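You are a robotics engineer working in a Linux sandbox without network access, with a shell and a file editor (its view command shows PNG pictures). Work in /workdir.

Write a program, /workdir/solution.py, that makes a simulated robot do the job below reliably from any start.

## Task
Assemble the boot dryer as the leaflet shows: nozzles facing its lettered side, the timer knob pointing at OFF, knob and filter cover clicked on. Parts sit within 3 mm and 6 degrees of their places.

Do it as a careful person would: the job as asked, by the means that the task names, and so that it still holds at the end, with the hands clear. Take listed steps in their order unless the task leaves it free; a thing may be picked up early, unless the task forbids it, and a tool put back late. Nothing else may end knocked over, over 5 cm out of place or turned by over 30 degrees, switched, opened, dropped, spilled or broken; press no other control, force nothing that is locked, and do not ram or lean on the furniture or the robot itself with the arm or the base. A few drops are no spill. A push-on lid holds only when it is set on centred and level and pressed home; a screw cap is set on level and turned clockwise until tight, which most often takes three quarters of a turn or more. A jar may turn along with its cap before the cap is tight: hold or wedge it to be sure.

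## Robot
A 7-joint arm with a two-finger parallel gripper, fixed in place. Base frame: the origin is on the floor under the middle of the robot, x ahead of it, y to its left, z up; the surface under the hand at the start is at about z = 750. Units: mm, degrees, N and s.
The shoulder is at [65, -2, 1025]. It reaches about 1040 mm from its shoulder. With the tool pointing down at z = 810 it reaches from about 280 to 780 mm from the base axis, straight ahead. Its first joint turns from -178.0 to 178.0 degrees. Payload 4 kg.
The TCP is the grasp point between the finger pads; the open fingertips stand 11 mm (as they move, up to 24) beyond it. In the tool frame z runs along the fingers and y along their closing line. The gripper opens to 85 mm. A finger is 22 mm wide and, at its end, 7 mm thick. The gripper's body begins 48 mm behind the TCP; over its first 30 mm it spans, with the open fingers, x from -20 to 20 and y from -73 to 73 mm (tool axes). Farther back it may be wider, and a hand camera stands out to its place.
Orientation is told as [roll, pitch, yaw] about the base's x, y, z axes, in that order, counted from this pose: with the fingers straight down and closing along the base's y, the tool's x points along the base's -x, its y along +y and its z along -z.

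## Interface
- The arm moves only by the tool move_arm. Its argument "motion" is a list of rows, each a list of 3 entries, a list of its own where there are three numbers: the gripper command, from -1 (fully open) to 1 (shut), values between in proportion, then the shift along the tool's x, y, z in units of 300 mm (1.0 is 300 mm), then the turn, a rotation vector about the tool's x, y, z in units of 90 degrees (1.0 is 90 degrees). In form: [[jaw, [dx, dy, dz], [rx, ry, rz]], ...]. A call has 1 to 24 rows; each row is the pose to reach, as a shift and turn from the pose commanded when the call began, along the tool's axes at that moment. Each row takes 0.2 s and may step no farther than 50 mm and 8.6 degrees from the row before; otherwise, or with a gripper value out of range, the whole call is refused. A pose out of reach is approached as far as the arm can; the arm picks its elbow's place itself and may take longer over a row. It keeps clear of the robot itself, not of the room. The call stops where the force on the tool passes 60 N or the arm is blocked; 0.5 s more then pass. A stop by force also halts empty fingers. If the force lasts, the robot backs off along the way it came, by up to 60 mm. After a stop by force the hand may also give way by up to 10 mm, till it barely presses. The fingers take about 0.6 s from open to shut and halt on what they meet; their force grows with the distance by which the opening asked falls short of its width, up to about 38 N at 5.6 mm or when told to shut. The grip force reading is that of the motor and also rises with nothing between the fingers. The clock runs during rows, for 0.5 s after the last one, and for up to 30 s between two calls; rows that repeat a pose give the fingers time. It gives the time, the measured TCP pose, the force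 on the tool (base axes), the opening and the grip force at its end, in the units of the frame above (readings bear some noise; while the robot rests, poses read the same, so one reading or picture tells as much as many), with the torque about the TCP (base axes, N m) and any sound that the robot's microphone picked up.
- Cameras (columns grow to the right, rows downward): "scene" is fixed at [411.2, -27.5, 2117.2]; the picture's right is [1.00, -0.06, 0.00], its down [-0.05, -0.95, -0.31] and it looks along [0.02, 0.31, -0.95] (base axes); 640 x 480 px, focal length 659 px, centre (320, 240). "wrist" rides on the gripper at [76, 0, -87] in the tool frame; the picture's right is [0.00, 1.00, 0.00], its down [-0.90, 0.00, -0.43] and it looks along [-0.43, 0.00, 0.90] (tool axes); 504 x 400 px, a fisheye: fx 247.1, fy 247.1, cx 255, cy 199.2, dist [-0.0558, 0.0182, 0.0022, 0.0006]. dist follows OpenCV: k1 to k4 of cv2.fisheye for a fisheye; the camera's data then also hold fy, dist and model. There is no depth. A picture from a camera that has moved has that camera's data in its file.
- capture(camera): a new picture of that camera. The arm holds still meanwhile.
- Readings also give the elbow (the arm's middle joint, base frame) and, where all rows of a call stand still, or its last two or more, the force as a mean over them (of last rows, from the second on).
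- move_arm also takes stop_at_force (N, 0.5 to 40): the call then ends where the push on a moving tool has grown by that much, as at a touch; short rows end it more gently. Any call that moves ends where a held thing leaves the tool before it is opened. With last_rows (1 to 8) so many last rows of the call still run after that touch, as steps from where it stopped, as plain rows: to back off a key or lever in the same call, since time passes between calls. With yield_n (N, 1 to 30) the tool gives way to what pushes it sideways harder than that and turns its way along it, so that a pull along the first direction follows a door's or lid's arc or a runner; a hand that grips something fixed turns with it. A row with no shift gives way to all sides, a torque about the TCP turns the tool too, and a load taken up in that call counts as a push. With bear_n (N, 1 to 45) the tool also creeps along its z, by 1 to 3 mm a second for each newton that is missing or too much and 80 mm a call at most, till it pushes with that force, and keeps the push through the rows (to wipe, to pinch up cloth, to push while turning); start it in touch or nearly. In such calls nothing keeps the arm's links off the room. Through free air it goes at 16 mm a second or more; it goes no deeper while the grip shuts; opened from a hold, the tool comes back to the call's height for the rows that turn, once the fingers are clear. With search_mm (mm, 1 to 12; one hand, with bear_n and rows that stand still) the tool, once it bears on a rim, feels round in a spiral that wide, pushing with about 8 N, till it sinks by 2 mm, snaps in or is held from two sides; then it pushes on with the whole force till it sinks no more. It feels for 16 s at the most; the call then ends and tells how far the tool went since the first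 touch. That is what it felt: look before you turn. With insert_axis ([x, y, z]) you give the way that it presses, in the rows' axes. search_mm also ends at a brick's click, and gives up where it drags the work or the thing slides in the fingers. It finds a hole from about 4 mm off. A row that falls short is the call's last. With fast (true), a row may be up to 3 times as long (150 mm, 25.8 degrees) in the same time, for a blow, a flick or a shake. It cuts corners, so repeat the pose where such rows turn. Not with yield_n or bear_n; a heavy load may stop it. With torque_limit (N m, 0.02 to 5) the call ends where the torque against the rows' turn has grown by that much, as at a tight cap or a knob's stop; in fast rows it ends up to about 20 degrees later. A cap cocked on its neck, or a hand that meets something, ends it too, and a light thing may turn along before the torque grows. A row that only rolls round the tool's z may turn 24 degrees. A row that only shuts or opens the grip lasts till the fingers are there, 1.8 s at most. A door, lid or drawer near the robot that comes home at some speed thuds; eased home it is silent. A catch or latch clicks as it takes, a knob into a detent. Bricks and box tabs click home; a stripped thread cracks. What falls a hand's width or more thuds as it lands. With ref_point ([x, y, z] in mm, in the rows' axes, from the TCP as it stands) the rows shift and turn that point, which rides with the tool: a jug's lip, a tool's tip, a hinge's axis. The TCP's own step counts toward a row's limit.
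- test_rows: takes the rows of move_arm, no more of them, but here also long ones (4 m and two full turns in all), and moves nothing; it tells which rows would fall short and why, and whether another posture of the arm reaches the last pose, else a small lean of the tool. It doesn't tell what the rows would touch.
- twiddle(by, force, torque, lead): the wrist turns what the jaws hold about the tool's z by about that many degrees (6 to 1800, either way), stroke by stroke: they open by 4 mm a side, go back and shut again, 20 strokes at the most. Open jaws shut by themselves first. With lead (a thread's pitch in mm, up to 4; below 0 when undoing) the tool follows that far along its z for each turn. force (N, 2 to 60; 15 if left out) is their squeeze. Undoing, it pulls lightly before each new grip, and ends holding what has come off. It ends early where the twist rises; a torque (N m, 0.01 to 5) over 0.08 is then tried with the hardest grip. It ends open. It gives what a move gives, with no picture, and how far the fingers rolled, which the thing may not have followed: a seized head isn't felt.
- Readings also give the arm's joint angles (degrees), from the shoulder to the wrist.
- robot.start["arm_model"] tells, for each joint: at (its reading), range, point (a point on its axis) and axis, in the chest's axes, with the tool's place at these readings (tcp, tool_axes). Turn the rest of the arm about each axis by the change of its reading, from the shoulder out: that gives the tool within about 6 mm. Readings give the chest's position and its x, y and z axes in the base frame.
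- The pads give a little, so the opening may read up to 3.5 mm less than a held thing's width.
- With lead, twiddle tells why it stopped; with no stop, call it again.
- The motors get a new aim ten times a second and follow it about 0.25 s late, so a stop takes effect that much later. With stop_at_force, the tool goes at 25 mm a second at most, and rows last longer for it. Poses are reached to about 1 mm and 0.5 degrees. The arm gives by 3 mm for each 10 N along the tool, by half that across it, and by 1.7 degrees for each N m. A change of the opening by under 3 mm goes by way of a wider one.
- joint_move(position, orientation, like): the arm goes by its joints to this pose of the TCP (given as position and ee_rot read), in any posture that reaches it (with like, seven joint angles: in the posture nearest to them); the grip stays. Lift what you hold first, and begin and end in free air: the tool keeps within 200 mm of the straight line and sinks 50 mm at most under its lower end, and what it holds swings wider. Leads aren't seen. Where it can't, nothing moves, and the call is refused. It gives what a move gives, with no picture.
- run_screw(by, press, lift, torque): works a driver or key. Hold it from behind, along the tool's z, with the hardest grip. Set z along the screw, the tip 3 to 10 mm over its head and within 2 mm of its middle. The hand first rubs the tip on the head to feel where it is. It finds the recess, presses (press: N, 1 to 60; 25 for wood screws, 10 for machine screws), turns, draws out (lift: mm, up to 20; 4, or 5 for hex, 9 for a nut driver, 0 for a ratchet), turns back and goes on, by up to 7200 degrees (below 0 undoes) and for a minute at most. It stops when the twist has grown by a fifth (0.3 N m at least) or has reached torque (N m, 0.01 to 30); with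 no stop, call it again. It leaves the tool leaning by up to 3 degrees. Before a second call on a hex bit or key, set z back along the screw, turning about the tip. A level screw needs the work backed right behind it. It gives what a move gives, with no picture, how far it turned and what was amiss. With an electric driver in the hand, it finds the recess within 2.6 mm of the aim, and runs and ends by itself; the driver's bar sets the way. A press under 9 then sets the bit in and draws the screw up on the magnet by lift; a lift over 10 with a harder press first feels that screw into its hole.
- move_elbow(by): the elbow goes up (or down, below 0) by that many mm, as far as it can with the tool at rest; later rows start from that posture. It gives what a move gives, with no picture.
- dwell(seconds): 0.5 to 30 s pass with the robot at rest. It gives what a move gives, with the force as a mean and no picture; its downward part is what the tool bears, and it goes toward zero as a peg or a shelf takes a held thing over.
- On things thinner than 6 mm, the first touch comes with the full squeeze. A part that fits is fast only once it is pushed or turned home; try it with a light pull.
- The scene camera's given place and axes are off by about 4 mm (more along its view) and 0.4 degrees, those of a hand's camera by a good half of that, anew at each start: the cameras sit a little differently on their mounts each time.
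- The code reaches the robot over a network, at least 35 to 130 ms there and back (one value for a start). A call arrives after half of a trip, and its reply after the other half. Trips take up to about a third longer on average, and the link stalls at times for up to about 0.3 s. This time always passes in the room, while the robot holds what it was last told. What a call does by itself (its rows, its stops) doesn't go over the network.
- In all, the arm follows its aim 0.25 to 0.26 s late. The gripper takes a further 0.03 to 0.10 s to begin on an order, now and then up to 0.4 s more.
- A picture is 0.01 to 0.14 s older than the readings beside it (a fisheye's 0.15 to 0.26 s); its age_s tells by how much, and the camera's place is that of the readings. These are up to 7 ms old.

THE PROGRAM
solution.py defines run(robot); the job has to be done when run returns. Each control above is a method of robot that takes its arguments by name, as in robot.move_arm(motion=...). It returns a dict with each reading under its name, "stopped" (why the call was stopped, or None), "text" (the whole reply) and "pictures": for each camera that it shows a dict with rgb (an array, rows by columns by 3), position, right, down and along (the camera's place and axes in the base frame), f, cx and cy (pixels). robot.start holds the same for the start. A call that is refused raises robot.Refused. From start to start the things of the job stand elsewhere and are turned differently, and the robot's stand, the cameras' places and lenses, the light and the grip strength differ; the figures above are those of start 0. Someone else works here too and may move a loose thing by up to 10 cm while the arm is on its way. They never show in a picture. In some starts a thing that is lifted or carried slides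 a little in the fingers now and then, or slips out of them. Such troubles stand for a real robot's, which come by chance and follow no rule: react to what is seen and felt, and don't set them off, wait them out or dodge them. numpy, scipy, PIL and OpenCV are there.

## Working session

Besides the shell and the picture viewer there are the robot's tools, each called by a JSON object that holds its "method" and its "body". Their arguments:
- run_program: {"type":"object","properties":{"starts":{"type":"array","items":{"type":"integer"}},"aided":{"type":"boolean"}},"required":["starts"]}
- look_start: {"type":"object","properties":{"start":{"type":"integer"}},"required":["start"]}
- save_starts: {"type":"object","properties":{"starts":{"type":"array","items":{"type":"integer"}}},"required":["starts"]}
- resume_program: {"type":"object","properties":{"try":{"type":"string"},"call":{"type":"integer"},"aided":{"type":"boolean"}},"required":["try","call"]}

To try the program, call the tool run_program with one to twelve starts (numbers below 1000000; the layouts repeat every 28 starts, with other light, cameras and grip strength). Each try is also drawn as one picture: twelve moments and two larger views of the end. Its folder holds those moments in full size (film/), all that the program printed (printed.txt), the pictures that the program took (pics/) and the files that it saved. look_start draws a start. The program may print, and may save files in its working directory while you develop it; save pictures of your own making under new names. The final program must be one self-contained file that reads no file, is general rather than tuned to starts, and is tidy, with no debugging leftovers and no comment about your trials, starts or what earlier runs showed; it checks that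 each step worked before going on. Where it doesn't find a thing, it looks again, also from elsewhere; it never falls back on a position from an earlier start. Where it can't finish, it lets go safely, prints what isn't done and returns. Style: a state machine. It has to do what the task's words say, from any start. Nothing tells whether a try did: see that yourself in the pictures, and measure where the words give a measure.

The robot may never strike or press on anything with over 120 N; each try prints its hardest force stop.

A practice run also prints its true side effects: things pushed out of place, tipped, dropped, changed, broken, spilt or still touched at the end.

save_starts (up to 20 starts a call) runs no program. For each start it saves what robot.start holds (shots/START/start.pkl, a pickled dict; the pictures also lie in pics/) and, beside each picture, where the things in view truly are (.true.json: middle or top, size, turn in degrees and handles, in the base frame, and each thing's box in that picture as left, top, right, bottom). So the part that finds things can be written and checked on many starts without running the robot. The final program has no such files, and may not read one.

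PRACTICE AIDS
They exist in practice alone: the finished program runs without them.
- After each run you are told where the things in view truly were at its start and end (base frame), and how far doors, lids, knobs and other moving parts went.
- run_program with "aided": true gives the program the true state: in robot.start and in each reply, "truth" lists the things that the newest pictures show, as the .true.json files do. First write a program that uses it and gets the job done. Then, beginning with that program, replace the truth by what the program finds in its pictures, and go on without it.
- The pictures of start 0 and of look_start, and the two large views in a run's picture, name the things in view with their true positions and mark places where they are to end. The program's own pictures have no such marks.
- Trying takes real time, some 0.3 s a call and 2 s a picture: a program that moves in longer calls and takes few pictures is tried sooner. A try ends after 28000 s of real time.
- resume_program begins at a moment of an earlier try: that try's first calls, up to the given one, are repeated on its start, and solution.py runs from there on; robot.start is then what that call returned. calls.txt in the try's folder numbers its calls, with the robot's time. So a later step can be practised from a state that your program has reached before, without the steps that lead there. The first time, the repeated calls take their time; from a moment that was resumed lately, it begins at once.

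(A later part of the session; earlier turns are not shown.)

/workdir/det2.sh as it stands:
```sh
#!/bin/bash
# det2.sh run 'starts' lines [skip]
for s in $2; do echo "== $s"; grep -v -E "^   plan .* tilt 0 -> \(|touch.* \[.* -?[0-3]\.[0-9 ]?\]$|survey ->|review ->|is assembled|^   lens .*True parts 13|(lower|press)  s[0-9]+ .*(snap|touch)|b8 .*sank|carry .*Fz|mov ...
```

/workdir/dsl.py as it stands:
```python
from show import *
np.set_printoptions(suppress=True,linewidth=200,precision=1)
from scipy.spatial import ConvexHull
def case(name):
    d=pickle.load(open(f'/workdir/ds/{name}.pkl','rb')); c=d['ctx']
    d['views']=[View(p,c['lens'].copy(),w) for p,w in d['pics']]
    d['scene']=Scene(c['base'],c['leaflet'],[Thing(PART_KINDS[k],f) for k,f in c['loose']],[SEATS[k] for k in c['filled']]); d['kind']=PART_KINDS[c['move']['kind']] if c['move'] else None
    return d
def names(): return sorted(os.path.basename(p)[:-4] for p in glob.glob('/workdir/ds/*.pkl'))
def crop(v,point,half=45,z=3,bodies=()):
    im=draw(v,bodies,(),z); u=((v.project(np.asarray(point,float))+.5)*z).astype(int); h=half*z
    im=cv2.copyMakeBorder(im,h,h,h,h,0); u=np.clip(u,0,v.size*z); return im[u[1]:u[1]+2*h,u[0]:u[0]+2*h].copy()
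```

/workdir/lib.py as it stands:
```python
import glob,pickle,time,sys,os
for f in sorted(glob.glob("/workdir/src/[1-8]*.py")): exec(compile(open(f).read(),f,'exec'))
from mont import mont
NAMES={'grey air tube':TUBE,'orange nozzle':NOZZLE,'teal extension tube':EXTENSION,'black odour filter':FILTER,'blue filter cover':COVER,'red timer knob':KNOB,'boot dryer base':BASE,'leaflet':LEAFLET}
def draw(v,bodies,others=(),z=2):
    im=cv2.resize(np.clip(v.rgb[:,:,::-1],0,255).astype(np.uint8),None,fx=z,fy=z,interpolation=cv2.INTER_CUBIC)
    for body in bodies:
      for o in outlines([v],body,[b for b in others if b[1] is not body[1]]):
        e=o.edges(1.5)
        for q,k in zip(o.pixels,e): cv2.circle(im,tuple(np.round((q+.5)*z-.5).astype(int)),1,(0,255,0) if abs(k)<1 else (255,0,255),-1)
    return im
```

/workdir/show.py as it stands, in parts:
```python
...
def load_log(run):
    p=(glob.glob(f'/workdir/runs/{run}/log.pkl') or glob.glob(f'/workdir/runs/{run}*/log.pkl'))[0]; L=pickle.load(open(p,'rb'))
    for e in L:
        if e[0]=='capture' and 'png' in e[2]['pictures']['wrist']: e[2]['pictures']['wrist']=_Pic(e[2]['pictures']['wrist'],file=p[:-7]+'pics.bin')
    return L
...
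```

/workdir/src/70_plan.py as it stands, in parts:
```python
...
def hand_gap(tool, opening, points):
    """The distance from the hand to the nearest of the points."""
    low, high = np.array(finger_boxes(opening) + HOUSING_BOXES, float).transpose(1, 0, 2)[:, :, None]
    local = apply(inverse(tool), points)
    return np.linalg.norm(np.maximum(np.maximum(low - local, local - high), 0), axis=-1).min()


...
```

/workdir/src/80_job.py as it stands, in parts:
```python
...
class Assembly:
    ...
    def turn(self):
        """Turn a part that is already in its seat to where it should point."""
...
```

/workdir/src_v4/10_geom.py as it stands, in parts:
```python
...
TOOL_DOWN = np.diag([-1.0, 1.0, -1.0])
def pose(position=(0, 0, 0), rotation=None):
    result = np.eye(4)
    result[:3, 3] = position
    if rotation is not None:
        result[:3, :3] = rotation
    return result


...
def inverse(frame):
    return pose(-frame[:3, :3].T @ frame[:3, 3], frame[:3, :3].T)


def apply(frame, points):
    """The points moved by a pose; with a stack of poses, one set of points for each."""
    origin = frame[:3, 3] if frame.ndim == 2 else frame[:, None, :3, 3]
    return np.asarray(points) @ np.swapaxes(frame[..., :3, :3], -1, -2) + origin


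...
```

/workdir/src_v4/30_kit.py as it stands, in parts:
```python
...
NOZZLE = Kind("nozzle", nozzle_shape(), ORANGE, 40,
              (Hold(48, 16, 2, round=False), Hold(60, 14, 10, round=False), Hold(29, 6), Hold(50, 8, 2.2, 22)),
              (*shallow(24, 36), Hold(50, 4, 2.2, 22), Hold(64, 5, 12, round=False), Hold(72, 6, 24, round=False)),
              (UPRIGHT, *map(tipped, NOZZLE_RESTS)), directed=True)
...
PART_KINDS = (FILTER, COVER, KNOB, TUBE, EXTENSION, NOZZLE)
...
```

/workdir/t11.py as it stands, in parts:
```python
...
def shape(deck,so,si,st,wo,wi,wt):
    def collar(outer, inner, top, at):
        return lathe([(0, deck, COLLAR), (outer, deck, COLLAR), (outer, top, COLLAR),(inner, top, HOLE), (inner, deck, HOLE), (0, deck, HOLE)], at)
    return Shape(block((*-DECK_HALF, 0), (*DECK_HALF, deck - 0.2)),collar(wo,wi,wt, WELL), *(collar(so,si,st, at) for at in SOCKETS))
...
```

{"method": "run_program", "body": {"starts": [31,39,40,41,42,43,44,48], "aided": true}}

```text
start 31: the program ran to its end; ended at 840 s after 399 calls; force stops 0; side effects: none; picture: runs/026_start31/film.png
truly, at the start (base frame, mm): boot dryer base middle [287.0, 516.0, 787.0], turned -46.0 degrees; grey air tube middle [221.0, 782.0, 798.0], turned -65.0 degrees; orange nozzle middle [43.0, 592.0, 792.0], turned -164.0 degrees; grey air tube middle [502.0, 438.0, 798.0], turned -16.0 degrees; orange nozzle middle [423.0, 382.0, 792.0], turned 175.0 degrees; grey air tube middle [202.0, 660.0, 798.0], turned 151.0 degrees; teal extension tube middle [348.0, 649.0, 783.0], turned -96.0 degrees; orange nozzle middle [141.0, 692.0, 792.0], turned -32.0 degrees; grey air tube middle [546.0, 361.0, 798.0], turned 2.0 degrees; teal extension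 tube middle [35.0, 493.0, 783.0], turned -44.0 degrees; orange nozzle middle [363.0, 199.0, 792.0], turned -12.0 degrees; black odour filter middle [111.0, 555.0, 767.0], turned -45.0 degrees; blue filter cover middle [270.0, 333.0, 762.0], turned 139.0 degrees; red timer knob middle [135.0, 469.0, 759.0], turned 16.0 degrees; black brush middle [-67.0, 788.0, 766.0], turned -68.0 degrees
truly, at the end (base frame, mm): boot dryer base middle [287.0, 516.0, 787.0], turned -46.0 degrees; grey air tube middle [311.0, 429.0, 852.0], turned -80.0 degrees; orange nozzle middle [193.0, 538.0, 926.0], turned -46.0 degrees; grey air tube middle [373.0, 488.0, 852.0], turned -32.0 degrees; orange nozzle middle [304.0, 421.0, 926.0], turned -45.0 degrees; grey air tube middle [263.0, 604.0, 852.0], turned 105.0 degrees; teal extension tube middle [263.0, 604.0, 917.0], turned 149.0 degrees; orange nozzle middle [256.0, 597.0, 976.0], turned -47.0 degrees; grey air tube middle [200.0, 544.0, 852.0], turned 45.0 degrees; teal extension tube middle [373.0, 488.0, 917.0], turned -32.0 degrees; orange nozzle middle [366.0, 480.0, 976.0], turned -46.0 degrees; blue filter cover middle [313.0, 541.0, 828.0], turned 152.0 degrees; red timer knob middle [258.0, 488.0, 812.0], turned -45.0 degrees
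filled 13 clock 840.1 cpu 107 MB 499

start 39: the program ran to its end; ended at 904 s after 444 calls; force stops 0; side effects: none; picture: runs/026_start39/film.png
truly, at the start (base frame, mm): boot dryer base middle [372.0, 441.0, 787.0], turned -45.0 degrees; grey air tube middle [203.0, 695.0, 798.0], turned -94.0 degrees; orange nozzle middle [78.0, 490.0, 792.0], turned 59.0 degrees; grey air tube middle [546.0, 281.0, 798.0], turned -19.0 degrees; orange nozzle middle [396.0, 155.0, 792.0], turned -13.0 degrees; grey air tube middle [352.0, 658.0, 798.0], turned 82.0 degrees; teal extension tube middle [298.0, 706.0, 783.0], turned 158.0 degrees; orange nozzle middle [143.0, 576.0, 792.0], turned 16.0 degrees; grey air tube middle [422.0, 585.0, 798.0], turned -124.0 degrees; teal extension tube middle [655.0, 293.0, 783.0], turned 133.0 degrees; orange nozzle middle [527.0, 185.0, 792.0], turned 165.0 degrees; black odour filter middle [181.0, 402.0, 767.0], turned -81.0 degrees; blue filter cover middle [306.0, 283.0, 762.0], turned -46.0 degrees; red timer knob middle [259.0, 369.0, 759.0], turned 111.0 degrees
truly, at the end (base frame, mm): boot dryer base middle [372.0, 441.0, 787.0], turned -45.0 degrees; grey air tube middle [398.0, 354.0, 852.0], turned -119.0 degrees; orange nozzle middle [339.0, 520.0, 976.0], turned -45.0 degrees; grey air tube middle [459.0, 415.0, 852.0], turned 0.0 degrees; orange nozzle middle [391.0, 347.0, 926.0], turned -46.0 degrees; grey air tube middle [284.0, 466.0, 852.0], turned 45.0 degrees; teal extension tube middle [345.0, 527.0, 917.0], turned 152.0 degrees; orange nozzle middle [277.0, 459.0, 926.0], turned -45.0 degrees; grey air tube middle [345.0, 527.0, 852.0], turned -135.0 degrees; teal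 extension tube middle [458.0, 415.0, 917.0], turned -94.0 degrees; orange nozzle middle [451.0, 407.0, 976.0], turned -43.0 degrees; blue filter cover middle [397.0, 466.0, 828.0], turned 8.0 degrees; red timer knob middle [343.0, 412.0, 812.0], turned -45.0 degrees
filled 13 clock 904.0 cpu 144 MB 360

start 40: the program ran to its end; ended at 942 s after 437 calls; force stops 0; side effects: none; picture: runs/026_start40/film.png
truly, at the start (base frame, mm): boot dryer base middle [690.0, 148.0, 787.0], turned -94.0 degrees; grey air tube middle [474.0, 265.0, 798.0], turned 166.0 degrees; orange nozzle middle [559.0, 323.0, 792.0], turned -56.0 degrees; grey air tube middle [833.0, 131.0, 798.0], turned -174.0 degrees; orange nozzle middle [543.0, -45.0, 792.0], turned -138.0 degrees; grey air tube middle [762.0, 437.0, 798.0], turned -24.0 degrees; teal extension tube middle [595.0, 425.0, 783.0], turned 111.0 degrees; orange nozzle middle [676.0, 371.0, 792.0], turned -123.0 degrees; grey air tube middle [757.0, -162.0, 798.0], turned -148.0 degrees; teal extension tube middle [627.0, -78.0, 783.0], turned -65.0 degrees; orange nozzle middle [512.0, -194.0, 792.0], turned -123.0 degrees; black odour filter middle [538.0, 221.0, 767.0], turned -111.0 degrees; blue filter cover middle [550.0, 121.0, 762.0], turned 169.0 degrees; red timer knob middle [466.0, 124.0, 759.0], turned -122.0 degrees
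truly, at the end (base frame, mm): boot dryer base middle [690.0, 148.0, 787.0], turned -94.0 degrees; grey air tube middle [739.0, 224.0, 852.0], turned 146.0 degrees; orange nozzle middle [643.0, 231.0, 926.0], turned -94.0 degrees; grey air tube middle [653.0, 230.0, 852.0], turned -163.0 degrees; orange nozzle middle [631.0, 72.0, 926.0], turned -95.0 degrees; grey air tube middle [641.0, 71.0, 852.0], turned -39.0 degrees; teal extension tube middle [727.0, 65.0, 917.0], turned 20.0 degrees; orange nozzle middle [729.0, 225.0, 976.0], turned -94.0 degrees; grey air tube middle [727.0, 65.0, 852.0], turned -123.0 degrees; teal extension tube middle [739.0, 224.0, 917.0], turned 129.0 degrees; orange nozzle middle [717.0, 66.0, 976.0], turned -96.0 degrees; blue filter cover middle [726.0, 145.0, 828.0], turned 90.0 degrees; red timer knob middle [650.0, 150.0, 812.0], turned -94.0 degrees
filled 13 clock 942.4 cpu 175 MB 380

start 41: the program ran to its end; ended at 550 s after 265 calls; force stops 0; side effects: none; picture: runs/026_start41/film.png
truly, at the start (base frame, mm): boot dryer base middle [382.0, 481.0, 787.0], turned -45.0 degrees; grey air tube middle [231.0, 745.0, 798.0], turned 59.0 degrees; orange nozzle middle [58.0, 522.0, 792.0], turned 101.0 degrees; grey air tube middle [531.0, 363.0, 798.0], turned 92.0 degrees; orange nozzle middle [422.0, 185.0, 792.0], turned 152.0 degrees; grey air tube middle [272.0, 641.0, 798.0], turned -135.0 degrees; teal extension tube middle [362.0, 667.0, 783.0], turned -24.0 degrees; orange nozzle middle [113.0, 611.0, 792.0], turned 4.0 degrees; grey air tube middle [441.0, 299.0, 798.0], turned 112.0 degrees; teal extension tube middle [557.0, 485.0, 783.0], turned -33.0 degrees; orange nozzle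 middle [551.0, 236.0, 792.0], turned 69.0 degrees; black odour filter middle [224.0, 449.0, 767.0], turned -32.0 degrees; blue filter cover middle [338.0, 246.0, 762.0], turned -173.0 degrees; red timer knob middle [299.0, 399.0, 759.0], turned -70.0 degrees
truly, at the end (base frame, mm): boot dryer base middle [382.0, 481.0, 787.0], turned -45.0 degrees; grey air tube middle [408.0, 394.0, 852.0], turned 31.0 degrees; orange nozzle middle [239.0, 672.0, 792.0], turned 1.0 degrees; grey air tube middle [469.0, 455.0, 852.0], turned 90.0 degrees; orange nozzle middle [422.0, 185.0, 792.0], turned 152.0 degrees; grey air tube middle [356.0, 568.0, 852.0], turned -151.0 degrees; teal extension tube middle [469.0, 455.0, 917.0], turned 24.0 degrees; orange nozzle middle [288.0, 500.0, 926.0], turned -46.0 degrees; grey air tube middle [295.0, 507.0, 852.0], turned 128.0 degrees; teal extension tube middle [356.0, 568.0, 917.0], turned -18.0 degrees; orange nozzle middle [401.0, 387.0, 926.0], turned -46.0 degrees; blue filter cover middle [407.0, 506.0, 828.0], turned -112.0 degrees; red timer knob middle [353.0, 453.0, 812.0], turned -45.0 degrees
filled 11 clock 550.1 cpu 74 MB 474

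start 42: the program ran to its end; ended at 801 s after 399 calls; force stops 0; side effects: none; picture: runs/026_start42/film.png
truly, at the start (base frame, mm): boot dryer base middle [454.0, 561.0, 787.0], turned -42.0 degrees; grey air tube middle [342.0, 727.0, 798.0], turned 41.0 degrees; orange nozzle middle [247.0, 620.0, 792.0], turned -167.0 degrees; grey air tube middle [585.0, 431.0, 798.0], turned 49.0 degrees; orange nozzle middle [449.0, 302.0, 792.0], turned -136.0 degrees; grey air tube middle [374.0, 464.0, 798.0], turned 81.0 degrees; teal extension tube middle [147.0, 575.0, 783.0], turned 10.0 degrees; orange nozzle middle [270.0, 772.0, 792.0], turned 166.0 degrees; grey air tube middle [632.0, 385.0, 798.0], turned 11.0 degrees; teal extension tube middle [579.0, 316.0, 783.0], turned -94.0 degrees; orange nozzle middle [517.0, 368.0, 792.0], turned -153.0 degrees; black odour filter middle [224.0, 538.0, 767.0], turned -28.0 degrees; blue filter cover middle [362.0, 341.0, 762.0], turned 3.0 degrees; red timer knob middle [248.0, 470.0, 759.0], turned -130.0 degrees
truly, at the end (base frame, mm): boot dryer base middle [454.0, 561.0, 787.0], turned -42.0 degrees; grey air tube middle [486.0, 476.0, 852.0], turned 50.0 degrees; orange nozzle middle [360.0, 576.0, 926.0], turned -42.0 degrees; grey air tube middle [543.0, 541.0, 852.0], turned 111.0 degrees; orange nozzle middle [479.0, 469.0, 926.0], turned -42.0 degrees; grey air tube middle [423.0, 647.0, 852.0], turned 83.0 degrees; teal extension tube middle [424.0, 647.0, 917.0], turned -50.0 degrees; orange nozzle middle [536.0, 533.0, 976.0], turned -41.0 degrees; grey air tube middle [366.0, 583.0, 852.0], turned 47.0 degrees; teal extension tube middle [543.0, 541.0, 917.0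], turned -45.0 degrees; orange nozzle middle [417.0, 640.0, 976.0], turned -42.0 degrees; blue filter cover middle [478.0, 588.0, 828.0], turned 22.0 degrees; red timer knob middle [428.0, 532.0, 812.0], turned -43.0 degrees
filled 13 clock 801.3 cpu 112 MB 512

start 43: the program ran to its end; ended at 3060 s after 1100 calls; force stops 0; side effects: air nozzle is still touched; picture: runs/026_start43/film.png
truly, at the start (base frame, mm): boot dryer base middle [563.0, 218.0, 787.0], turned -50.0 degrees; grey air tube middle [521.0, 400.0, 798.0], turned 46.0 degrees; orange nozzle middle [339.0, 101.0, 792.0], turned 88.0 degrees; grey air tube middle [617.0, -141.0, 798.0], turned -84.0 degrees; orange nozzle middle [645.0, 29.0, 792.0], turned -82.0 degrees; grey air tube middle [300.0, 355.0, 798.0], turned 126.0 degrees; teal extension tube middle [469.0, 455.0, 783.0], turned 79.0 degrees; orange nozzle middle [432.0, 390.0, 792.0], turned -153.0 degrees; grey air tube middle [760.0, -28.0, 798.0], turned 179.0 degrees; teal extension tube middle [722.0, 136.0, 783.0], turned 91.0 degrees; orange nozzle middle [700.0, -108.0, 792.0], turned -180.0 degrees; black odour filter middle [394.0, 166.0, 767.0], turned -53.0 degrees; blue filter cover middle [491.0, 94.0, 762.0], turned -23.0 degrees; red timer knob middle [487.0, -30.0, 759.0], turned 176.0 degrees
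truly, at the end (base frame, mm): boot dryer base middle [563.0, 218.0, 787.0], turned -50.0 degrees; grey air tube middle [647.0, 184.0, 852.0], turned -5.0 degrees; orange nozzle middle [421.0, 78.0, 798.0], turned -151.0 degrees; grey air tube middle [545.0, 307.0, 852.0], turned -29.0 degrees; orange nozzle middle [573.0, 123.0, 926.0], turned -51.0 degrees; grey air tube middle [479.0, 253.0, 852.0], turned 92.0 degrees; teal extension tube middle [546.0, 307.0, 917.0], turned 91.0 degrees; orange nozzle middle [471.0, 247.0, 926.0], turned -50.0 degrees; grey air tube middle [581.0, 129.0, 852.0], turned -172.0 degrees; teal extension tube middle [647.0, 184.0, 917.0], turned 70.0 degrees; orange nozzle middle [639.0, 177.0, 976.0], turned -51.0 degrees; blue filter cover middle [591.0, 241.0, 828.0], turned -28.0 degrees; red timer knob middle [532.0, 193.0, 812.0], turned -51.0 degrees; black brush middle [215.0, 435.0, 766.0], turned -68.0 degrees
          ~~~~~~~~~^^^^^^^^^^^^^^^^^^^^^^^^^^^^^^^^^
  File "solution.py", line 1261, in send
    self.reading = self.robot.move_arm(motion=rows, **options)
                   ~~~~~~~~~~~~~~~~~~~^^^^^^^^^^^^^^^^^^^^^^^^
  File "solution.py", line 2601, in call
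    if len(s.log)>1100: raise RuntimeError('call limit')
                        ^^^^^^^^^^^^^^^^^^^^^^^^^^^^^^^^
RuntimeError: call limit

filled 12 clock 3060.2 cpu 981 MB 523

start 44: the program ran to its end; ended at 589 s after 310 calls; force stops 0; side effects: none; picture: runs/026_start44/film.png
truly, at the start (base frame, mm): boot dryer base middle [427.0, 465.0, 787.0], turned -38.0 degrees; grey air tube middle [131.0, 750.0, 798.0], turned 117.0 degrees; orange nozzle middle [68.0, 556.0, 792.0], turned -152.0 degrees; grey air tube middle [466.0, 250.0, 798.0], turned -163.0 degrees; orange nozzle middle [482.0, 155.0, 792.0], turned 71.0 degrees; grey air tube middle [276.0, 707.0, 798.0], turned 144.0 degrees; teal extension tube middle [326.0, 617.0, 783.0], turned 45.0 degrees; orange nozzle middle [148.0, 499.0, 792.0], turned 142.0 degrees; grey air tube middle [324.0, 208.0, 798.0], turned -142.0 degrees; teal extension tube middle [691.0, 482.0, 783.0], turned -1.0 degrees; orange nozzle middle [584.0, 288.0, 792.0], turned -150.0 degrees; black odour filter middle [232.0, 429.0, 767.0], turned -29.0 degrees; blue filter cover middle [349.0, 301.0, 762.0], turned 107.0 degrees; red timer knob middle [263.0, 325.0, 759.0], turned -35.0 degrees
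truly, at the end (base frame, mm): boot dryer base middle [427.0, 465.0, 787.0], turned -38.0 degrees; grey air tube middle [337.0, 481.0, 852.0], turned 94.0 degrees; orange nozzle middle [384.0, 540.0, 976.0], turned -38.0 degrees; grey air tube middle [516.0, 450.0, 852.0], turned -141.0 degrees; orange nozzle middle [511.0, 441.0, 976.0], turned -36.0 degrees; grey air tube middle [390.0, 548.0, 852.0], turned 115.0 degrees; teal extension tube middle [516.0, 450.0, 917.0], turned -7.0 degrees; orange nozzle middle [331.0, 473.0, 926.0], turned -39.0 degrees; grey air tube middle [463.0, 382.0, 852.0], turned -150.0 degrees; teal extension tube middle [390.0, 547.0, 917.0], turned -8.0 degrees; orange nozzle middle [457.0, 375.0, 926.0], turned -37.0 degrees; blue filter cover middle [449.0, 493.0, 828.0], turned 113.0 degrees; red timer knob middle [402.0, 434.0, 812.0], turned -38.0 degrees
filled 13 clock 588.6 cpu 57 MB 318

start 48: the program ran to its end; ended at 933 s after 425 calls; force stops 0; side effects: none; picture: runs/026_start48/film.png
truly, at the start (base frame, mm): boot dryer base middle [400.0, 622.0, 787.0], turned -44.0 degrees; grey air tube middle [344.0, 479.0, 798.0], turned 167.0 degrees; orange nozzle middle [26.0, 635.0, 792.0], turned 162.0 degrees; grey air tube middle [380.0, 251.0, 798.0], turned 56.0 degrees; orange nozzle middle [325.0, 332.0, 792.0], turned 103.0 degrees; grey air tube middle [66.0, 533.0, 798.0], turned -90.0 degrees; teal extension tube middle [88.0, 694.0, 783.0], turned 107.0 degrees; orange nozzle middle [157.0, 663.0, 792.0], turned 45.0 degrees; grey air tube middle [607.0, 407.0, 798.0], turned 40.0 degrees; teal extension tube middle [289.0, 539.0, 783.0], turned 118.0 degrees; orange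 nozzle middle [526.0, 329.0, 792.0], turned -37.0 degrees; black odour filter middle [177.0, 506.0, 767.0], turned -39.0 degrees; blue filter cover middle [280.0, 409.0, 762.0], turned 124.0 degrees; red timer knob middle [195.0, 397.0, 759.0], turned -141.0 degrees
truly, at the end (base frame, mm): boot dryer base middle [400.0, 622.0, 787.0], turned -45.0 degrees; grey air tube middle [374.0, 709.0, 852.0], turned -178.0 degrees; orange nozzle middle [481.0, 590.0, 976.0], turned -45.0 degrees; grey air tube middle [427.0, 536.0, 852.0], turned 59.0 degrees; orange nozzle middle [420.0, 529.0, 926.0], turned -44.0 degrees; grey air tube middle [314.0, 648.0, 852.0], turned -105.0 degrees; teal extension tube middle [488.0, 597.0, 917.0], turned 2.0 degrees; orange nozzle middle [307.0, 640.0, 926.0], turned -45.0 degrees; grey air tube middle [487.0, 597.0, 852.0], turned 71.0 degrees; teal extension tube middle [374.0, 709.0, 917.0], turned 120.0 degrees; orange nozzle middle [367.0, 702.0, 976.0], turned -44.0 degrees; blue filter cover middle [425.0, 648.0, 828.0], turned 94.0 degrees; red timer knob middle [372.0, 594.0, 812.0], turned -44.0 degrees
filled 13 clock 933.1 cpu 206 MB 508
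```

```bash
cd /workdir; grep -h -E "FORCED HALF|CHECK" runs/026_*/details.txt | cut -c1-130; echo; tail -25 runs/026_start41/details.txt | cut -c1-170
```

```text
   FORCED HALF IN nozzle 9 #304
   FORCED HALF IN air tube 9 #223
   FORCED HALF IN extension tube 8 #263
   FORCED HALF IN nozzle 7 #352
   FORCED HALF IN nozzle 10 #393
      CHECK nozzle truly [-1.5  0.3 -0.3] 0 said the nozzle is turned by -5 degrees
   FORCED HALF IN nozzle 8 #426
   FORCED HALF IN air tube 10 #221
   FORCED HALF IN nozzle 9 #421
   FORCED HALF IN air tube 7 #111
   FORCED HALF IN air tube 8 #145
   FORCED HALF IN nozzle 7 #197
   FORCED HALF IN nozzle 8 #214
      CHECK timer knob truly [1.2 1.4 0.3] 0 said the timer knob is turned by 9 degrees
   FORCED HALF IN air tube 7 #182
   FORCED HALF IN nozzle 8 #261
   FORCED HALF IN nozzle 9 #1055
   FORCED HALF IN air tube 9 #130
   FORCED HALF IN air tube 10 #147
   FORCED HALF IN extension tube 8 #197
   FORCED HALF IN nozzle 11 #273
   FORCED HALF IN nozzle 8 #293
   FORCED HALF IN nozzle 6 #352
   FORCED HALF IN nozzle 9 #371

   plan air tube [170 -87  48] tilt 0 -> (-80, -43) cost 0.8 lean 0/0 open 62.0 #114
      #126 lower  s5 Fz-0 stop 18: touch [0.3 0.3 0.5]
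   plan air tube [-293   81   48] tilt 0 -> (80, -43) cost 2.1 lean 10/10 open 62.0 #130
   FORCED HALF IN air tube 8 #145
   plan extension tube [121 126  33] tilt 0 -> (-80, 43) cost 0.7 lean 0/0 open 62.0 #148
   plan extension tube [-145  118   33] tilt 0 -> (80, 43) cost 4.6 lean 10/10 open 50.0 #164
   plan nozzle [-281  -98   42] tilt 0 -> (-80, -43) cost 0.7 lean 0/0 open 64.0 #183
   FORCED HALF IN nozzle 7 #197
   plan nozzle [293 -53  42] tilt 0 -> (80, -43) cost 0.8 lean 0/0 open 64.0 #200
   FORCED HALF IN nozzle 8 #214
   plan nozzle [-257 -200   42] tilt 0 -> (-80, 43) cost 1.4 lean 0/0 open 64.0 #217
! The nozzle is no longer where it was.
! Things have moved.
      study nozzle [-103 -249] 4 0.68 err [-0.9  0.6 -0.2] yaw -22 tilt 90.0/89 #245
      found nozzle [-103 -248   20]  err [-0.9  0.6 -0.2] yaw -22 tilt 90.0/89
    search -> CHOOSE 13s cpu #245
   plan nozzle [-103 -248   20] tilt 90 -> [ -87 -179] t0 cost 15.5 lean 19/72 open 64.0 #245
! The nozzle has shifted as the fingers closed.
      measure [-1.8 -0.8 -2.2] [-0.8 -5.1  1.5] err [ 1.5  1.7 -2.1] yaw 0 tilt 5.3/6 #257
! The nozzle has slid in the fingers.
! The nozzle cannot be put down as it is held.
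      #261 give_up  s4 Fz0 stop 12: touch 
! Not done: nozzle, nozzle.
      truly orange nozzle [-244   21   73] 6
    give_up -> WITHDRAW 0s cpu #264
```

```bash
cd /workdir && ./det2.sh 026 43 140
```

```text
== 43
lens [-0.71  1.48 -1.51  0.02  0.44 -0.11  0.01] base [563.8 217.7 750.1] -50.4 leaflet True parts 12 clutter 3507
sight air tube [-273 -115] 4 0.49 err [ 0.6 -0.  -0.1] tilt 0.0/0 #48
study air tube [-274 -115] 4 0.35 err [ 0.8 -0.3 -0.1] tilt 0.0/0 #62
study air tube [ 52 -51] 4 - #75
study air tube [-98  27] 4 - #88
sight air tube [-156 -156] 4 0.35 err [ 0.7 -0.5 -0.1] tilt 0.0/0 #101
study air tube [-273 -115] 4 - #114
sight air tube [-220    0] 4 - #127
sight air tube [   0 -220] 4 0.41 err [ 1.3 -1.5 -0.1] tilt 0.0/0 #140
study air tube [-272 -116] 4 - #154
study air tube [ 271 -190] 4 - #167
sight air tube [-156  156] 4 - #180
sight air tube [-297  297] 4 - #193
sight air tube [ 156 -156] 4 0.34 err [  28.8 -112.6   26.7] tilt 52.7/0 #206
study air tube [-63  34] 4 - #219
sight air tube [  0 220] 4 0.28 err [ 31.7 -73.5  38.5] tilt 43.2/0 #232
study air tube [-91  61] 4 - #246
sight air tube [220   0] 4 0.34 err [252.1 -81.9  -7. ] tilt 127.0/0 #259
study air tube [ 56 225] 4 - #272
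study air tube [-57  46] 4 - #285
study air tube [ 359 -213] 4 - #298
sight air tube [156 156] 4 - #311
sight air tube [ 297 -297] 4 - #324
sight air tube [  0 420] 4 - #338
sight air tube [420   0] 4 0.48 err [-109.2  207.2   16.8] tilt 52.7/0 #351
study air tube [85 42] 4 - #365
study air tube [134  22] 4 - #378
sight air tube [297 297] 4 - #391
sight air tube [0 0] 4 0.34 err [  0.7  -1.1 -10.1] tilt 6.2/0 #404
study air tube [-273 -116] 4 - #417
study air tube [  17 -273] 4 - #430
search -> CHOOSE 455s cpu #430
sight air tube [156 156] 4 0.39 err [-39.6 -63.1 -18.8] tilt 48.7/0 #545
study air tube [-58 -28] 4 - #559
sight air tube [220   0] 4 - #572
sight air tube [-220    0] 4 - #585
sight air tube [-156 -156] 4 - #600
sight air tube [   0 -220] 4 - #613
sight air tube [  0 220] 4 - #626
sight air tube [-156  156] 4 - #639
sight air tube [ 156 -156] 4 0.29 err [ 130.3 -350.7  -82.9] tilt 90.0/0 #652
study air tube [ 432 -167] 4 - #665
study air tube [ 429 -126] 4 - #678
sight air tube [297 297] 4 0.30 err [100.1 140.5 -48.9] tilt 34.7/0 #691
study air tube [ 35 210] 4 0.28 err [116.3 137.  -32.9] tilt 88.8/0 #704
sight air tube [420   0] 4 0.43 err [ 67.4 -13.9 -63.7] tilt 88.3/0 #717
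study air tube [133   0] 4 - #730
sight air tube [  0 420] 4 - #743
sight air tube [-297  297] 4 - #756
sight air tube [ 297 -297] 4 - #769
sight air tube [0 0] 4 0.41 err [-16.2  17.5 -12.6] tilt 117.7/0 #782
study air tube [-298 -116] 4 - #796
study air tube [ 19 214] 4 - #809
! The air tube was not found.
search -> SEARCH 323s cpu #809
sight air tube [156 156] 4 - #822
sight air tube [220   0] 4 0.32 err [-109.4 -204.6  -90.8] tilt 89.6/0 #835
study air tube [ 167 -258] 4 - #848
sight air tube [-220    0] 4 0.49 err [ 0.7 -0.1 -0.1] tilt 0.0/0 #861
study air tube [-274 -115] 4 0.37 err [ 0.7 -0.3 -0.1] tilt 0.0/0 #875
found air tube [-274 -115   48]  err [ 0.7 -0.3 -0.1] tilt 0.0/0
FORCED DROP extension tube over [108.  50. 208.] #901
! The extension tube slipped out of the fingers.
study extension tube [206  27] 4 0.68 err [ 0.3 -0.2  0.1] tilt 90.0/90 #929
found extension tube [206  27  19]  err [ 0.3 -0.2  0.1] tilt 90.0/90
plan extension tube [206  27  19] tilt 90 -> [ 133 -171] t90 cost 20.6 lean 10/10 open 46.0 #929
plan extension tube [ 165 -179   19] tilt 90 -> (80, 43) cost 6.9 lean 30/60 open 62.0 #946
FORCED DROP extension tube over [-170.   68.  167.] #974
! The extension tube slipped out of the fingers.
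found extension tube [-198   72   33]  err [ 0.7 -0.7 -0.1] tilt 0.0/0
FORCED HALF IN nozzle 9 #1055
! The nozzle is no longer where it was.
! Things have moved.
study nozzle [  18 -199] 4 0.76 err [-0.2 -1.1  0.8] yaw 0 tilt 71.5/70 #1088
found nozzle [  18 -199   19] P err [-0.2 -1.1  0.8] yaw 0 tilt 71.5/70
plan nozzle [  18 -199   19] tilt 71 -> [  27 -201] t0 cost 11.4 lean 14/60 open 64.0 #1088
! Traceback (most recent call last):
File "solution.py", line 2665, in run
try: job.run()
~~~~~~~^^
File "solution.py", line 1994, in run
state = getattr(self, state.name.lower())()
File "solution.py", line 2708, in cock
if not m.seat or m.part.kind not in (NOZZLE,EXTENSION,TUBE) or job.setbacks>0 or rng.random()>(0.5 if m.part.kind is NOZZLE else 0
~~~~~^^
File "solution.py", line 2634, in g
rec.state=name; known=list(job.scene.loose); t=_time.process_time(); r=f(); dt=_time.process_time()-t; m=job.move
~^^
File "solution.py", line 2486, in lower
arm.push_down(remaining() + (3 if seat and not fall else 1.5), 5, 1.5)
~~~~~~~~~~~~~^^^^^^^^^^^^^^^^^^^^^^^^^^^^^^^^^^^^^^^^^^^^^^^^^^^^^^^^^
File "solution.py", line 1295, in push_down
self.follow([shifted(self.tool, -distance * UP)], step, stop_at_force=max(force - max(self.push, 0), 2))
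~~~~~~~~~~~^^^^^^^^^^^^^^^^^^^^^^^^^^^^^^^^^^^^^^^^^^^^^^^^^^^^^^^^^^^^^^^^^^^^^^^^^^^^^^^^^^^^^^^^^^^^^
File "solution.py", line 1277, in follow
if not self.send(rows + rows[-1:] * 2, **options):
~~~~~~~~~^^^^^^^^^^^^^^^^^^^^^^^^^^^^^^^^^
File "solution.py", line 1261, in send
self.reading = self.robot.move_arm(motion=rows, **options)
~~~~~~~~~~~~~~~~~~~^^^^^^^^^^^^^^^^^^^^^^^^
File "solution.py", line 2601, in call
if len(s.log)>1100: raise RuntimeError('call limit')
^^^^^^^^^^^^^^^^^^^^^^^^^^^^^^^^
RuntimeError: call limit
```

```bash
cd /workdir && cat t39.py; python t39.py 026_start43 TUBE 62 114; cat src/47_fallen.py
```

```text
# python t39.py run kind idx... : sightings on the four views before each idx
from dsl import *
L=load_log(sys.argv[1]); k=globals()[sys.argv[2]]; ims=[]
for hi in map(int,sys.argv[3:]):
    I=[i for i in range(hi) if L[i][0]=='capture'][-4:]; V=[view_of(L,i) for i in I]; sc=scene_at(L,I[0]); b=inverse(sc.base)
    if L[I[0]][3]['state']=='search' and sum(p.kind is k for p in sc.loose)>=sum(s.kind is k for s in SEATS if s not in sc.filled): sc.loose.pop()
    known=[p.centre for p in sc.loose]+[apply(sc.place_of(s),s.kind.shape.centre) for s in sc.filled]
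    T=[t for i in I for t in L[i][2]['truth'] if NAMES.get(t['name']) is k]; t=max(T,key=lambda t:min(np.linalg.norm(t['centre']-q) for q in known)); p=np.array(t['centre']); O=sc.bodies()
    F=sorted(find_fallen(V,k,p,60,Relief(sc,sc.points()),O)+find_upright(V,k,p,60,sc.floor,O)+find_upright(V,k,sc.base[:3,3],115,sc.floor+52,O),key=lambda f:-f[0])
    print(hi,'true',apply(b,p).round(),t['tilt'],[(round(float(s),2),round(tilt_of(q.frame)),(q.centre-p).round().tolist(),q.propped) for s,q in F[:5]])
    for v in V:
        im=draw(v,[F[0][1].body] if F else [],O,3); u=((v.project(p)+.5)*3).astype(int); h=160
        im=cv2.copyMakeBorder(im,h,h,h,h,0); u=np.clip(u,0,v.size*3); ims.append(im[u[1]:u[1]+2*h,u[0]:u[0]+2*h].copy())
mont(ims,'/workdir/v/a.png',4,1)
62 true [-274. -116.   48.] 0 [(0.46, 0, [1.0, -0.0, -0.0], False), (0.46, 0, [1.0, -0.0, -0.0], False), (0.46, 0, [1.0, -0.0, -0.0], False), (0.46, 0, [1.0, -0.0, -0.0], False), (0.45, 0, [1.0, -0.0, -0.0], False)]
114 true [-274. -116.   48.] 0 [(0.52, 0, [1.0, -0.0, -0.0], False), (0.52, 0, [1.0, -0.0, -0.0], False), (0.52, 0, [1.0, -0.0, -0.0], False), (0.52, 0, [1.0, -0.0, -0.0], False), (0.52, 0, [1.0, -0.0, -0.0], False)]
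# ----------------------------------------------------------------------------
# Finding fallen parts, which may lie in any way on the table or on other things.
# ----------------------------------------------------------------------------

UNSURE = 0.35       # the evidence from a pixel that tells nothing
HALO_WEIGHT = 0.5   # of a part's colour outside its outline, against that inside


def cube(middle, half, cell):
    ticks = span(half, cell)
    return middle + np.stack(np.meshgrid(ticks, ticks, ticks, indexing="ij"), -1)


def centred(kind, centre, rotation):
    return pose(centre - rotation @ kind.shape.centre, rotation)


@lru_cache(maxsize=None)
def attitudes(spins):
    """Rotations about 15 degrees apart, with so many turns about the part's own axis."""
    angles = [(azimuth, tilt, spin) for tilt in range(0, 181, 15)
              for azimuth in np.linspace(0, 360, max(round(24 * np.sin(np.radians(tilt))), 1), endpoint=False)
              for spin in np.linspace(0, 360, spins, endpoint=False)]
    return Rotation.from_euler("ZXZ", angles, degrees=True).as_matrix()


def colour_evidence(view, colour, others):
    """For each pixel, from 0 to 1, whether it shows that colour and no known thing accounts for it."""
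    like = view.like(colour) * (1 if np.ptp(colour) else ramp(darkness(view.blurred(0.7)[0], 71), 0.3, 0.55))
    like = cv2.dilate(np.float32(like), np.ones((3, 3)))
    alike = [(loft, frame) for shape, frame in others for loft in shape.lofts
             if any(band and likeness(np.float32(band), colour) > 0.5 for _, band in loft)]
    covered = np.zeros(like.shape, np.uint8)
    for loft, frame in alike + [(loft, frame) for shape, frame in view.blockers for loft in shape.lofts]:
        pixels = view.project(apply(frame, np.vstack([points for points, _ in loft])))
        cv2.fillConvexPoly(covered, cv2.convexHull(pixels.round().astype(np.int32)), 1)
    return np.where(cv2.dilate(covered, np.ones((5, 5))), np.minimum(like, UNSURE), like)


def halos(shape, rotations, sight):
    """For each rotation, points just outside the outline that the shape has along a line of sight."""
    ways = ring(1.0, 0.0, sides=12) @ tipped(sight)
    corners = (shape.corners[::4] - shape.centre) @ np.swapaxes(rotations, 1, 2)
    return np.take_along_axis(corners, (corners @ ways.T).argmax(1)[..., None], 1) + 6 * ways


def poses_by_colour(views, kind, middle, half, floor, others):
    """For each of the likeliest places, the poses in which the part best fills a patch of its colour."""
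    def coloured(points):
        pixels = [view.project(points) for view in views]
        return np.float32([np.where(view.in_picture(at), sample(image, at), UNSURE)
                           for view, image, at in zip(views, evidence, pixels)])

    def means(volume, points):
        """For each shift and each set of points around the middle of the volume, its mean there."""
        strides = np.array(volume.strides) // volume.itemsize
        cells = np.int32((points / cell).round() @ strides) + volume.size // 2
        return np.array([volume.ravel()[cells + int(shift @ strides / cell)].mean(1) for shift in shifts])

    evidence = [colour_evidence(view, kind.colour, others) for view in views]
    shape, cell = kind.shape, 3.0
    heights = floor + np.arange(0.4 * shape.radius, 270, 6)
    space = np.stack(np.meshgrid(middle[0] + span(half, 6), middle[1] + span(half, 6), heights), -1)
    blobs = gaussian_filter(coloured(space).mean(0), shape.radius / 20, mode="nearest")
    rotations = attitudes(24 if kind is NOZZLE else 1)
    points = (shape.cloud[::len(shape.cloud) // 50] - shape.centre) @ np.swapaxes(rotations, 1, 2)
    shifts = cube(0, 12, 2 * cell if kind is NOZZLE else cell).reshape(-1, 3)
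    for _ in range(4):
        place = space.reshape(-1, 3)[blobs.argmax()]
        if blobs.max() < 0.8 * UNSURE:
            return
        blobs[np.linalg.norm(space - place, axis=-1) < 1.3 * shape.radius] = 0
        nearby = cube(place, shape.radius + 24, cell)
        volumes = coloured(nearby)
        scores = means(volumes.mean(0) * (nearby[..., 2] > floor - 4), points)
        for view, volume in zip(views, volumes):
            scores -= HALO_WEIGHT * means(volume, halos(shape, rotations, view.eye - place)) / len(views)
        yield [centred(kind, place + shifts[scores[:, k].argmax()], rotations[k])
               for k in np.argsort(-scores.max(0))[:40]]


def tube_likeness(view, centres, axes):
    """Roughly, how well the picture shows the sides and rims of air tubes with these centres and axes."""
    side = unit(np.cross(axes, view.eye - centres))
    middle = view.project(centres)
    basis = np.stack([view.project(centres + way) - middle for way in (axes, side, np.cross(side, axes))], 1)
    sides = [(along, across, 0) for along in (-24, -2, 20, 42) for across in (-19, 19)]
    rims = [(along, radius * across, radius * towards) for along, radius in ((-48, 14), (-32, 19), (48, 19))
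            for across, towards in ((-0.5, 0.87), (0.5, 0.87))]
    pixels = middle[:, None] + np.float32(sides + rims) @ np.float32(basis)
    gx, gy = (sample(image.mean(-1), pixels) for image in view.blurred(1.4)[1:])
    nx, ny = unit(basis[:, 1]).T[..., None]
    across, along = (gx * nx + gy * ny) ** 2, (gx * ny - gy * nx) ** 2
    agreement = np.hstack([across[:, :len(sides)], along[:, len(sides):]]) / (across + along + 8)
    inside = sample(view.like(GREY), middle[:, None] + np.float32([[-20], [10], [35]]) * basis[:, None, 0])
    return np.where(view.in_picture(middle), agreement.mean(1) * inside.mean(1), UNSURE / 2)


def poses_at_rest(views, middle, half, relief):
    """For each of the likeliest places, poses of an air tube that rests on what is there. Its grey is the table's."""
    shape, ticks, found = TUBE.shape, span(half, 4), []
    places = np.dstack(np.meshgrid(middle[0] + ticks, middle[1] + ticks)).reshape(-1, 2)
    for azimuth in range(0, 360, 10):
        rotations = np.array([yawed(azimuth) @ turn([tilt, 0, 0]) for tilt in range(0, 181, 10)])
        heights = np.array([relief.resting_heights((shape.cloud - shape.centre) @ rotation.T, middle, ticks).ravel()
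                            for rotation in rotations])
        around = np.pad(heights, ((1, 1), (0, 0)), constant_values=-np.inf if azimuth else np.inf)
        tilts, where = np.nonzero((heights <= around[:-2]) & (heights <= around[2:]))
        centres = np.c_[places[where], heights[tilts, where]]
        scores = np.mean([tube_likeness(view, centres, rotations[tilts, :, 2]) for view in views], 0)
        found += [(scores[k], centres[k], rotations[tilts[k]]) for k in np.argsort(-scores)[:300]]
    found.sort(key=lambda match: -match[0])
    for _ in range(10 if half > 100 else 4):
        near = [np.linalg.norm(centre - found[0][1]) < 24 for _, centre, _ in found]
        yield [centred(TUBE, *match[1:]) for match in itertools.islice(itertools.compress(found, near), 8)]
        found = [match for match, taken in zip(found, near) if not taken]


def laid_flat(part, levels):
    """The part in those of its resting poses on level surfaces that are close to its pose."""
    kind, rotation = part.kind, part.frame[:3, :3]
    if kind is not NOZZLE:
        rotation = rotation @ yawed(heading(rotation[2]) - 90)
    rest = max(kind.rests, key=lambda rest: rest[2] @ rotation[2])
    frames = (resting_pose(kind, tipped(rotation @ rest[2]) @ rotation, part.centre, level) for level in levels)
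    before = apply(centred(kind, part.centre, rotation), kind.shape.corners)
    return [Thing(kind, frame) for frame in frames
            if np.linalg.norm(apply(frame, kind.shape.corners) - before, axis=1).max() < 10]


def fitted_freely(views, kind, start, others):
    pivot = pose(apply(start, kind.shape.centre))
    return Thing(kind, fit(views, (kind.shape, start), pivot, [4, 4, 4, 8, 8, 8], others, (4, 3, 2, 1.5)), True)


def polished(views, match, others):
    """A match, as (score, thing), bettered if possible from starts a little way round it."""
    for _ in range(3):
        part, ticks = match[1], span(6, 1.5)
        axes = np.eye(3) if part.propped else [UP]
        starts = [nudged(part.frame, [0, 0, 0, *angle * axis], pose(part.centre)) for axis in axes for angle in span(12, 3)]
        grid = (ticks[::2],) * 3 if part.propped else (ticks, ticks, [0])
        rough = sorted((best_of(views, (part.kind.shape, start), slid_about(start, LEVEL, *grid), 1.5, others)
                        for start in starts), key=lambda rough: -rough[1])
        parts = [fitted_freely(views, part.kind, frame, others) if part.propped else replace(part, frame=frame)
                 for frame, _ in rough[:3]]
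        best = max((rated(views, part, others) for part in parts), key=lambda match: match[0])
        if best[0] < match[0] + 0.01:
            break
        match = best
    return match


def find_fallen(views, kind, middle, half, relief, others):
    """Parts of a kind in any pose around a place, as (score, thing)."""
    shape, found, ticks = kind.shape, [], span(4, 2)
    groups = (poses_at_rest(views, middle, half, relief) if kind is TUBE else
              poses_by_colour(views, kind, middle, half, relief.floor, others))
    for starts in groups:
        rough = [best_of(views, (shape, start), slid_about(start, LEVEL, ticks, ticks, ticks), 3) for start in starts]
        rough.sort(key=lambda match: -match[1])
        parts = [fitted_freely(views, kind, frame, others) for frame, _ in rough[:3]]
        if kind in (TUBE, EXTENSION):
            parts += [fitted_freely(views, kind, part.reversed, others) for part in parts[:2]]
        if kind is FILTER:      # its ends are alike
            parts = [Thing(kind, part.reversed, True) if tilt_of(part.frame) > 90 else part for part in parts]
        parts += [flat for part in parts for flat in laid_flat(part, (relief.floor, relief.floor + DECK_HEIGHT))]
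        matches = [rated(views, part, others) for part in parts if relief.supports(part)]
        for propped in (False, True):
            best = max((match for match in matches if match[1].propped == propped), key=lambda match: match[0], default=None)
            if best and best[0] > 0.2:
                matches.append(polished(views, best, others))
        found += [match for match in matches if relief.supports(match[1])]
    return found
```

View /workdir/v/a.png

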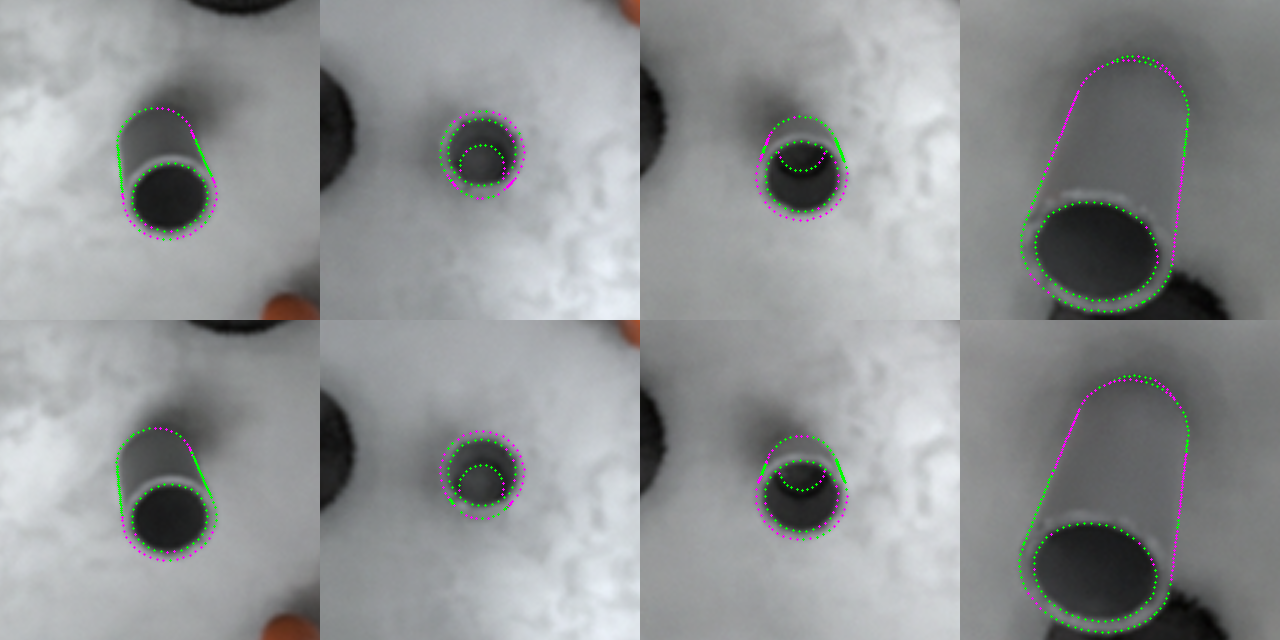

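```bash
cd /workdir && cat > t42.py <<'E'
# when did loose things change place, and where was the hand?
from show import *
for run in sys.argv[1:]:
    L=load_log(run); last={}; known=[]
    for i,e in enumerate(L):
        if e[0]!='capture' or e[3]['base'] is None: continue
        c=e[3]; b=inverse(c['base'])
        for t in e[2].get('truth') or []:
            k=NAMES.get(t['name'])
            if k is not NOZZLE: continue
            p=np.array(t['centre'],float)
            m=[q for q in known if np.linalg.norm(q[0]-p)<4]
            if m: m[0][2]=i; continue
            known.append([p,i,i,t['tilt']])
    print('==',run)
    for p,a,z,tilt in known:
        q=apply(b,p)
        if q[2]<50: print('  ',q.round(),'tilt',tilt,'seen',a,'..',z)
E
python t42.py 026_start41 026_start43 024_start39 024_start31; grep -n "Things have moved" -B3 runs/026_start43/details.txt | tail -5 | cut -c1-140
```

```text
== 026_start41
   [-257. -201.   43.] tilt 0 seen 8 .. 216
   [ 239. -181.   43.] tilt 0 seen 8 .. 257
   [-281.  -99.   43.] tilt 0 seen 8 .. 189
   [294. -53.  43.] tilt 0 seen 8 .. 207
   [-102. -249.   21.] tilt 89 seen 219 .. 251
== 026_start43
   [ -53. -248.   42.] tilt 0 seen 8 .. 1057
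   [197. -58.  42.] tilt 0 seen 8 .. 1014
   [-217.    8.   42.] tilt 0 seen 8 .. 1030
   [ 338. -103.   42.] tilt 0 seen 8 .. 1046
   [  19. -193.   21.] tilt 66 seen 1061 .. 1061
   [  17. -199.   18.] tilt 70 seen 1064 .. 1094
== 024_start39
   [-244. -171.   42.] tilt 0 seen 10 .. 1053
   [ 217. -186.   42.] tilt 0 seen 10 .. 762
   [-259.  -65.   42.] tilt 0 seen 10 .. 1000
   [289. -73.  42.] tilt 0 seen 10 .. 1099
   [  -2. -150.   42.] tilt 0 seen 771 .. 991
   [-327.  -65.   20.] tilt 89 seen 1004 .. 1036
   [-250.  -66.   20.] tilt 89 seen 1060 .. 1091
== 024_start31
   [-224. -124.   42.] tilt 0 seen 8 .. 472
   [191.   4.  42.] tilt 0 seen 8 .. 413
   [-227.   16.   42.] tilt 0 seen 8 .. 233
   [ 281. -166.   42.] tilt 0 seen 8 .. 493
   [ -46. -166.   18.] tilt 71 seen 247 .. 321
   [ 72. 160.  42.] tilt 0 seen 332 .. 395
   [ 215. -150.   20.] tilt 89 seen 422 .. 454
102-   FORCED HALF IN nozzle 9 #1055
103-   plan nozzle [ -53 -248   42] tilt 0 -> (-80, 43) cost 2.1 lean 0/0 open 64.0 #1058
104-! The nozzle is no longer where it was.
105:! Things have moved.
```

```bash
cd /workdir && cat > t43.py <<'E'
from show import *
def tool_of(r): return pose(r['position'],Rotation.from_euler('xyz',r['ee_rot'],degrees=True).as_matrix()@TOOL_DOWN)
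for a in sys.argv[1:]:
    run,lo,hi=a.split(':'); L=load_log(run); lo,hi=int(lo),int(hi); c=L[hi][3]; m=c['move']
    cloud=apply(m['frame'],PART_KINDS[m['kind']].shape.cloud); prev=next(L[j][2] for j in range(lo,0,-1) if L[j][0]!='capture')
    for i in range(lo+1,hi):
        n,kw,r,_=L[i]
        if n=='capture': continue
        if n=='move_arm':
            T=tool_of(prev); rows=[T@pose(np.array(x[1])*300,turn(np.array(x[2])*90)) for x in kw['motion']]
            print(run,i,n,'least gap hand-part %.0f'%min(hand_gap(t,85,cloud) for t in rows),'lowest tcp %.0f'%min(t[2,3] for t in rows),[l for l in r['text'].split('\n') if 'heard' in l],r['stopped'])
        else: print(run,i,n,np.round(prev['position']),np.round(r['position']),[l for l in r['text'].split('\n') if 'heard' in l])
        prev=r
E
python t43.py 026_start41:216:219 026_start43:1057:1061 024_start39:1000:1004; grep -h -A4 "Things have moved\|things have moved" runs/0{18,20,21,23,24,26}_*/details.txt | grep -E "found" | sed 's/^ *//' | cut -c1-100
```

```text
026_start41 217 move_arm least gap hand-part 59 lowest tcp 902 [] None
026_start41 218 move_arm least gap hand-part 43 lowest tcp 873 [] None
026_start43 1058 move_arm least gap hand-part 58 lowest tcp 903 [] None
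026_start43 1059 joint_move [330. 102. 905.] [330. 102. 905.] []
026_start43 1060 move_arm least gap hand-part 44 lowest tcp 875 [] None
024_start39 1001 move_arm least gap hand-part 64 lowest tcp 903 [] None
024_start39 1002 joint_move [142. 583. 902.] [142. 583. 902.] []
024_start39 1003 move_arm least gap hand-part 44 lowest tcp 875 [] None
found odour filter [-148. -145.   17.] err [ 1.3 -0.5  0.3] yaw - tilt 0.0/0 #56
found extension tube [-224. -135.   33.] err [-0.7 -0.8  0.1] yaw - tilt 0.0/0 #199
found extension tube [-55. 142.  33.] err [-1.1 -1.4  0.1] yaw - tilt 0.0/0 #445
found timer knob [-538.   53.   16.] err [-274.5  464.8  -51.1] yaw -93 tilt 90.0/86 #173
found air tube [229  83  19]  err [ 0.4 -0.3  0.7] yaw - tilt 90.0/90
found nozzle [ -47 -164   19] P err [0.1 1.7 1.2] yaw -1 tilt 71.6/71
found nozzle [-326  -64   20]  err [1.  0.1 0.5] yaw 20 tilt 90.0/89
found odour filter [ -41 -202   17]  err [-0.7  0.6 -0.4] yaw - tilt 0.0/0
found nozzle [-103 -248   20]  err [-0.9  0.6 -0.2] yaw -22 tilt 90.0/89
found nozzle [ 150 -171   21] P err [-1.2 -1.6  0.8] yaw 12 tilt 89.4/89
found nozzle [  18 -199   19] P err [-0.2 -1.1  0.8] yaw 0 tilt 71.5/70
```

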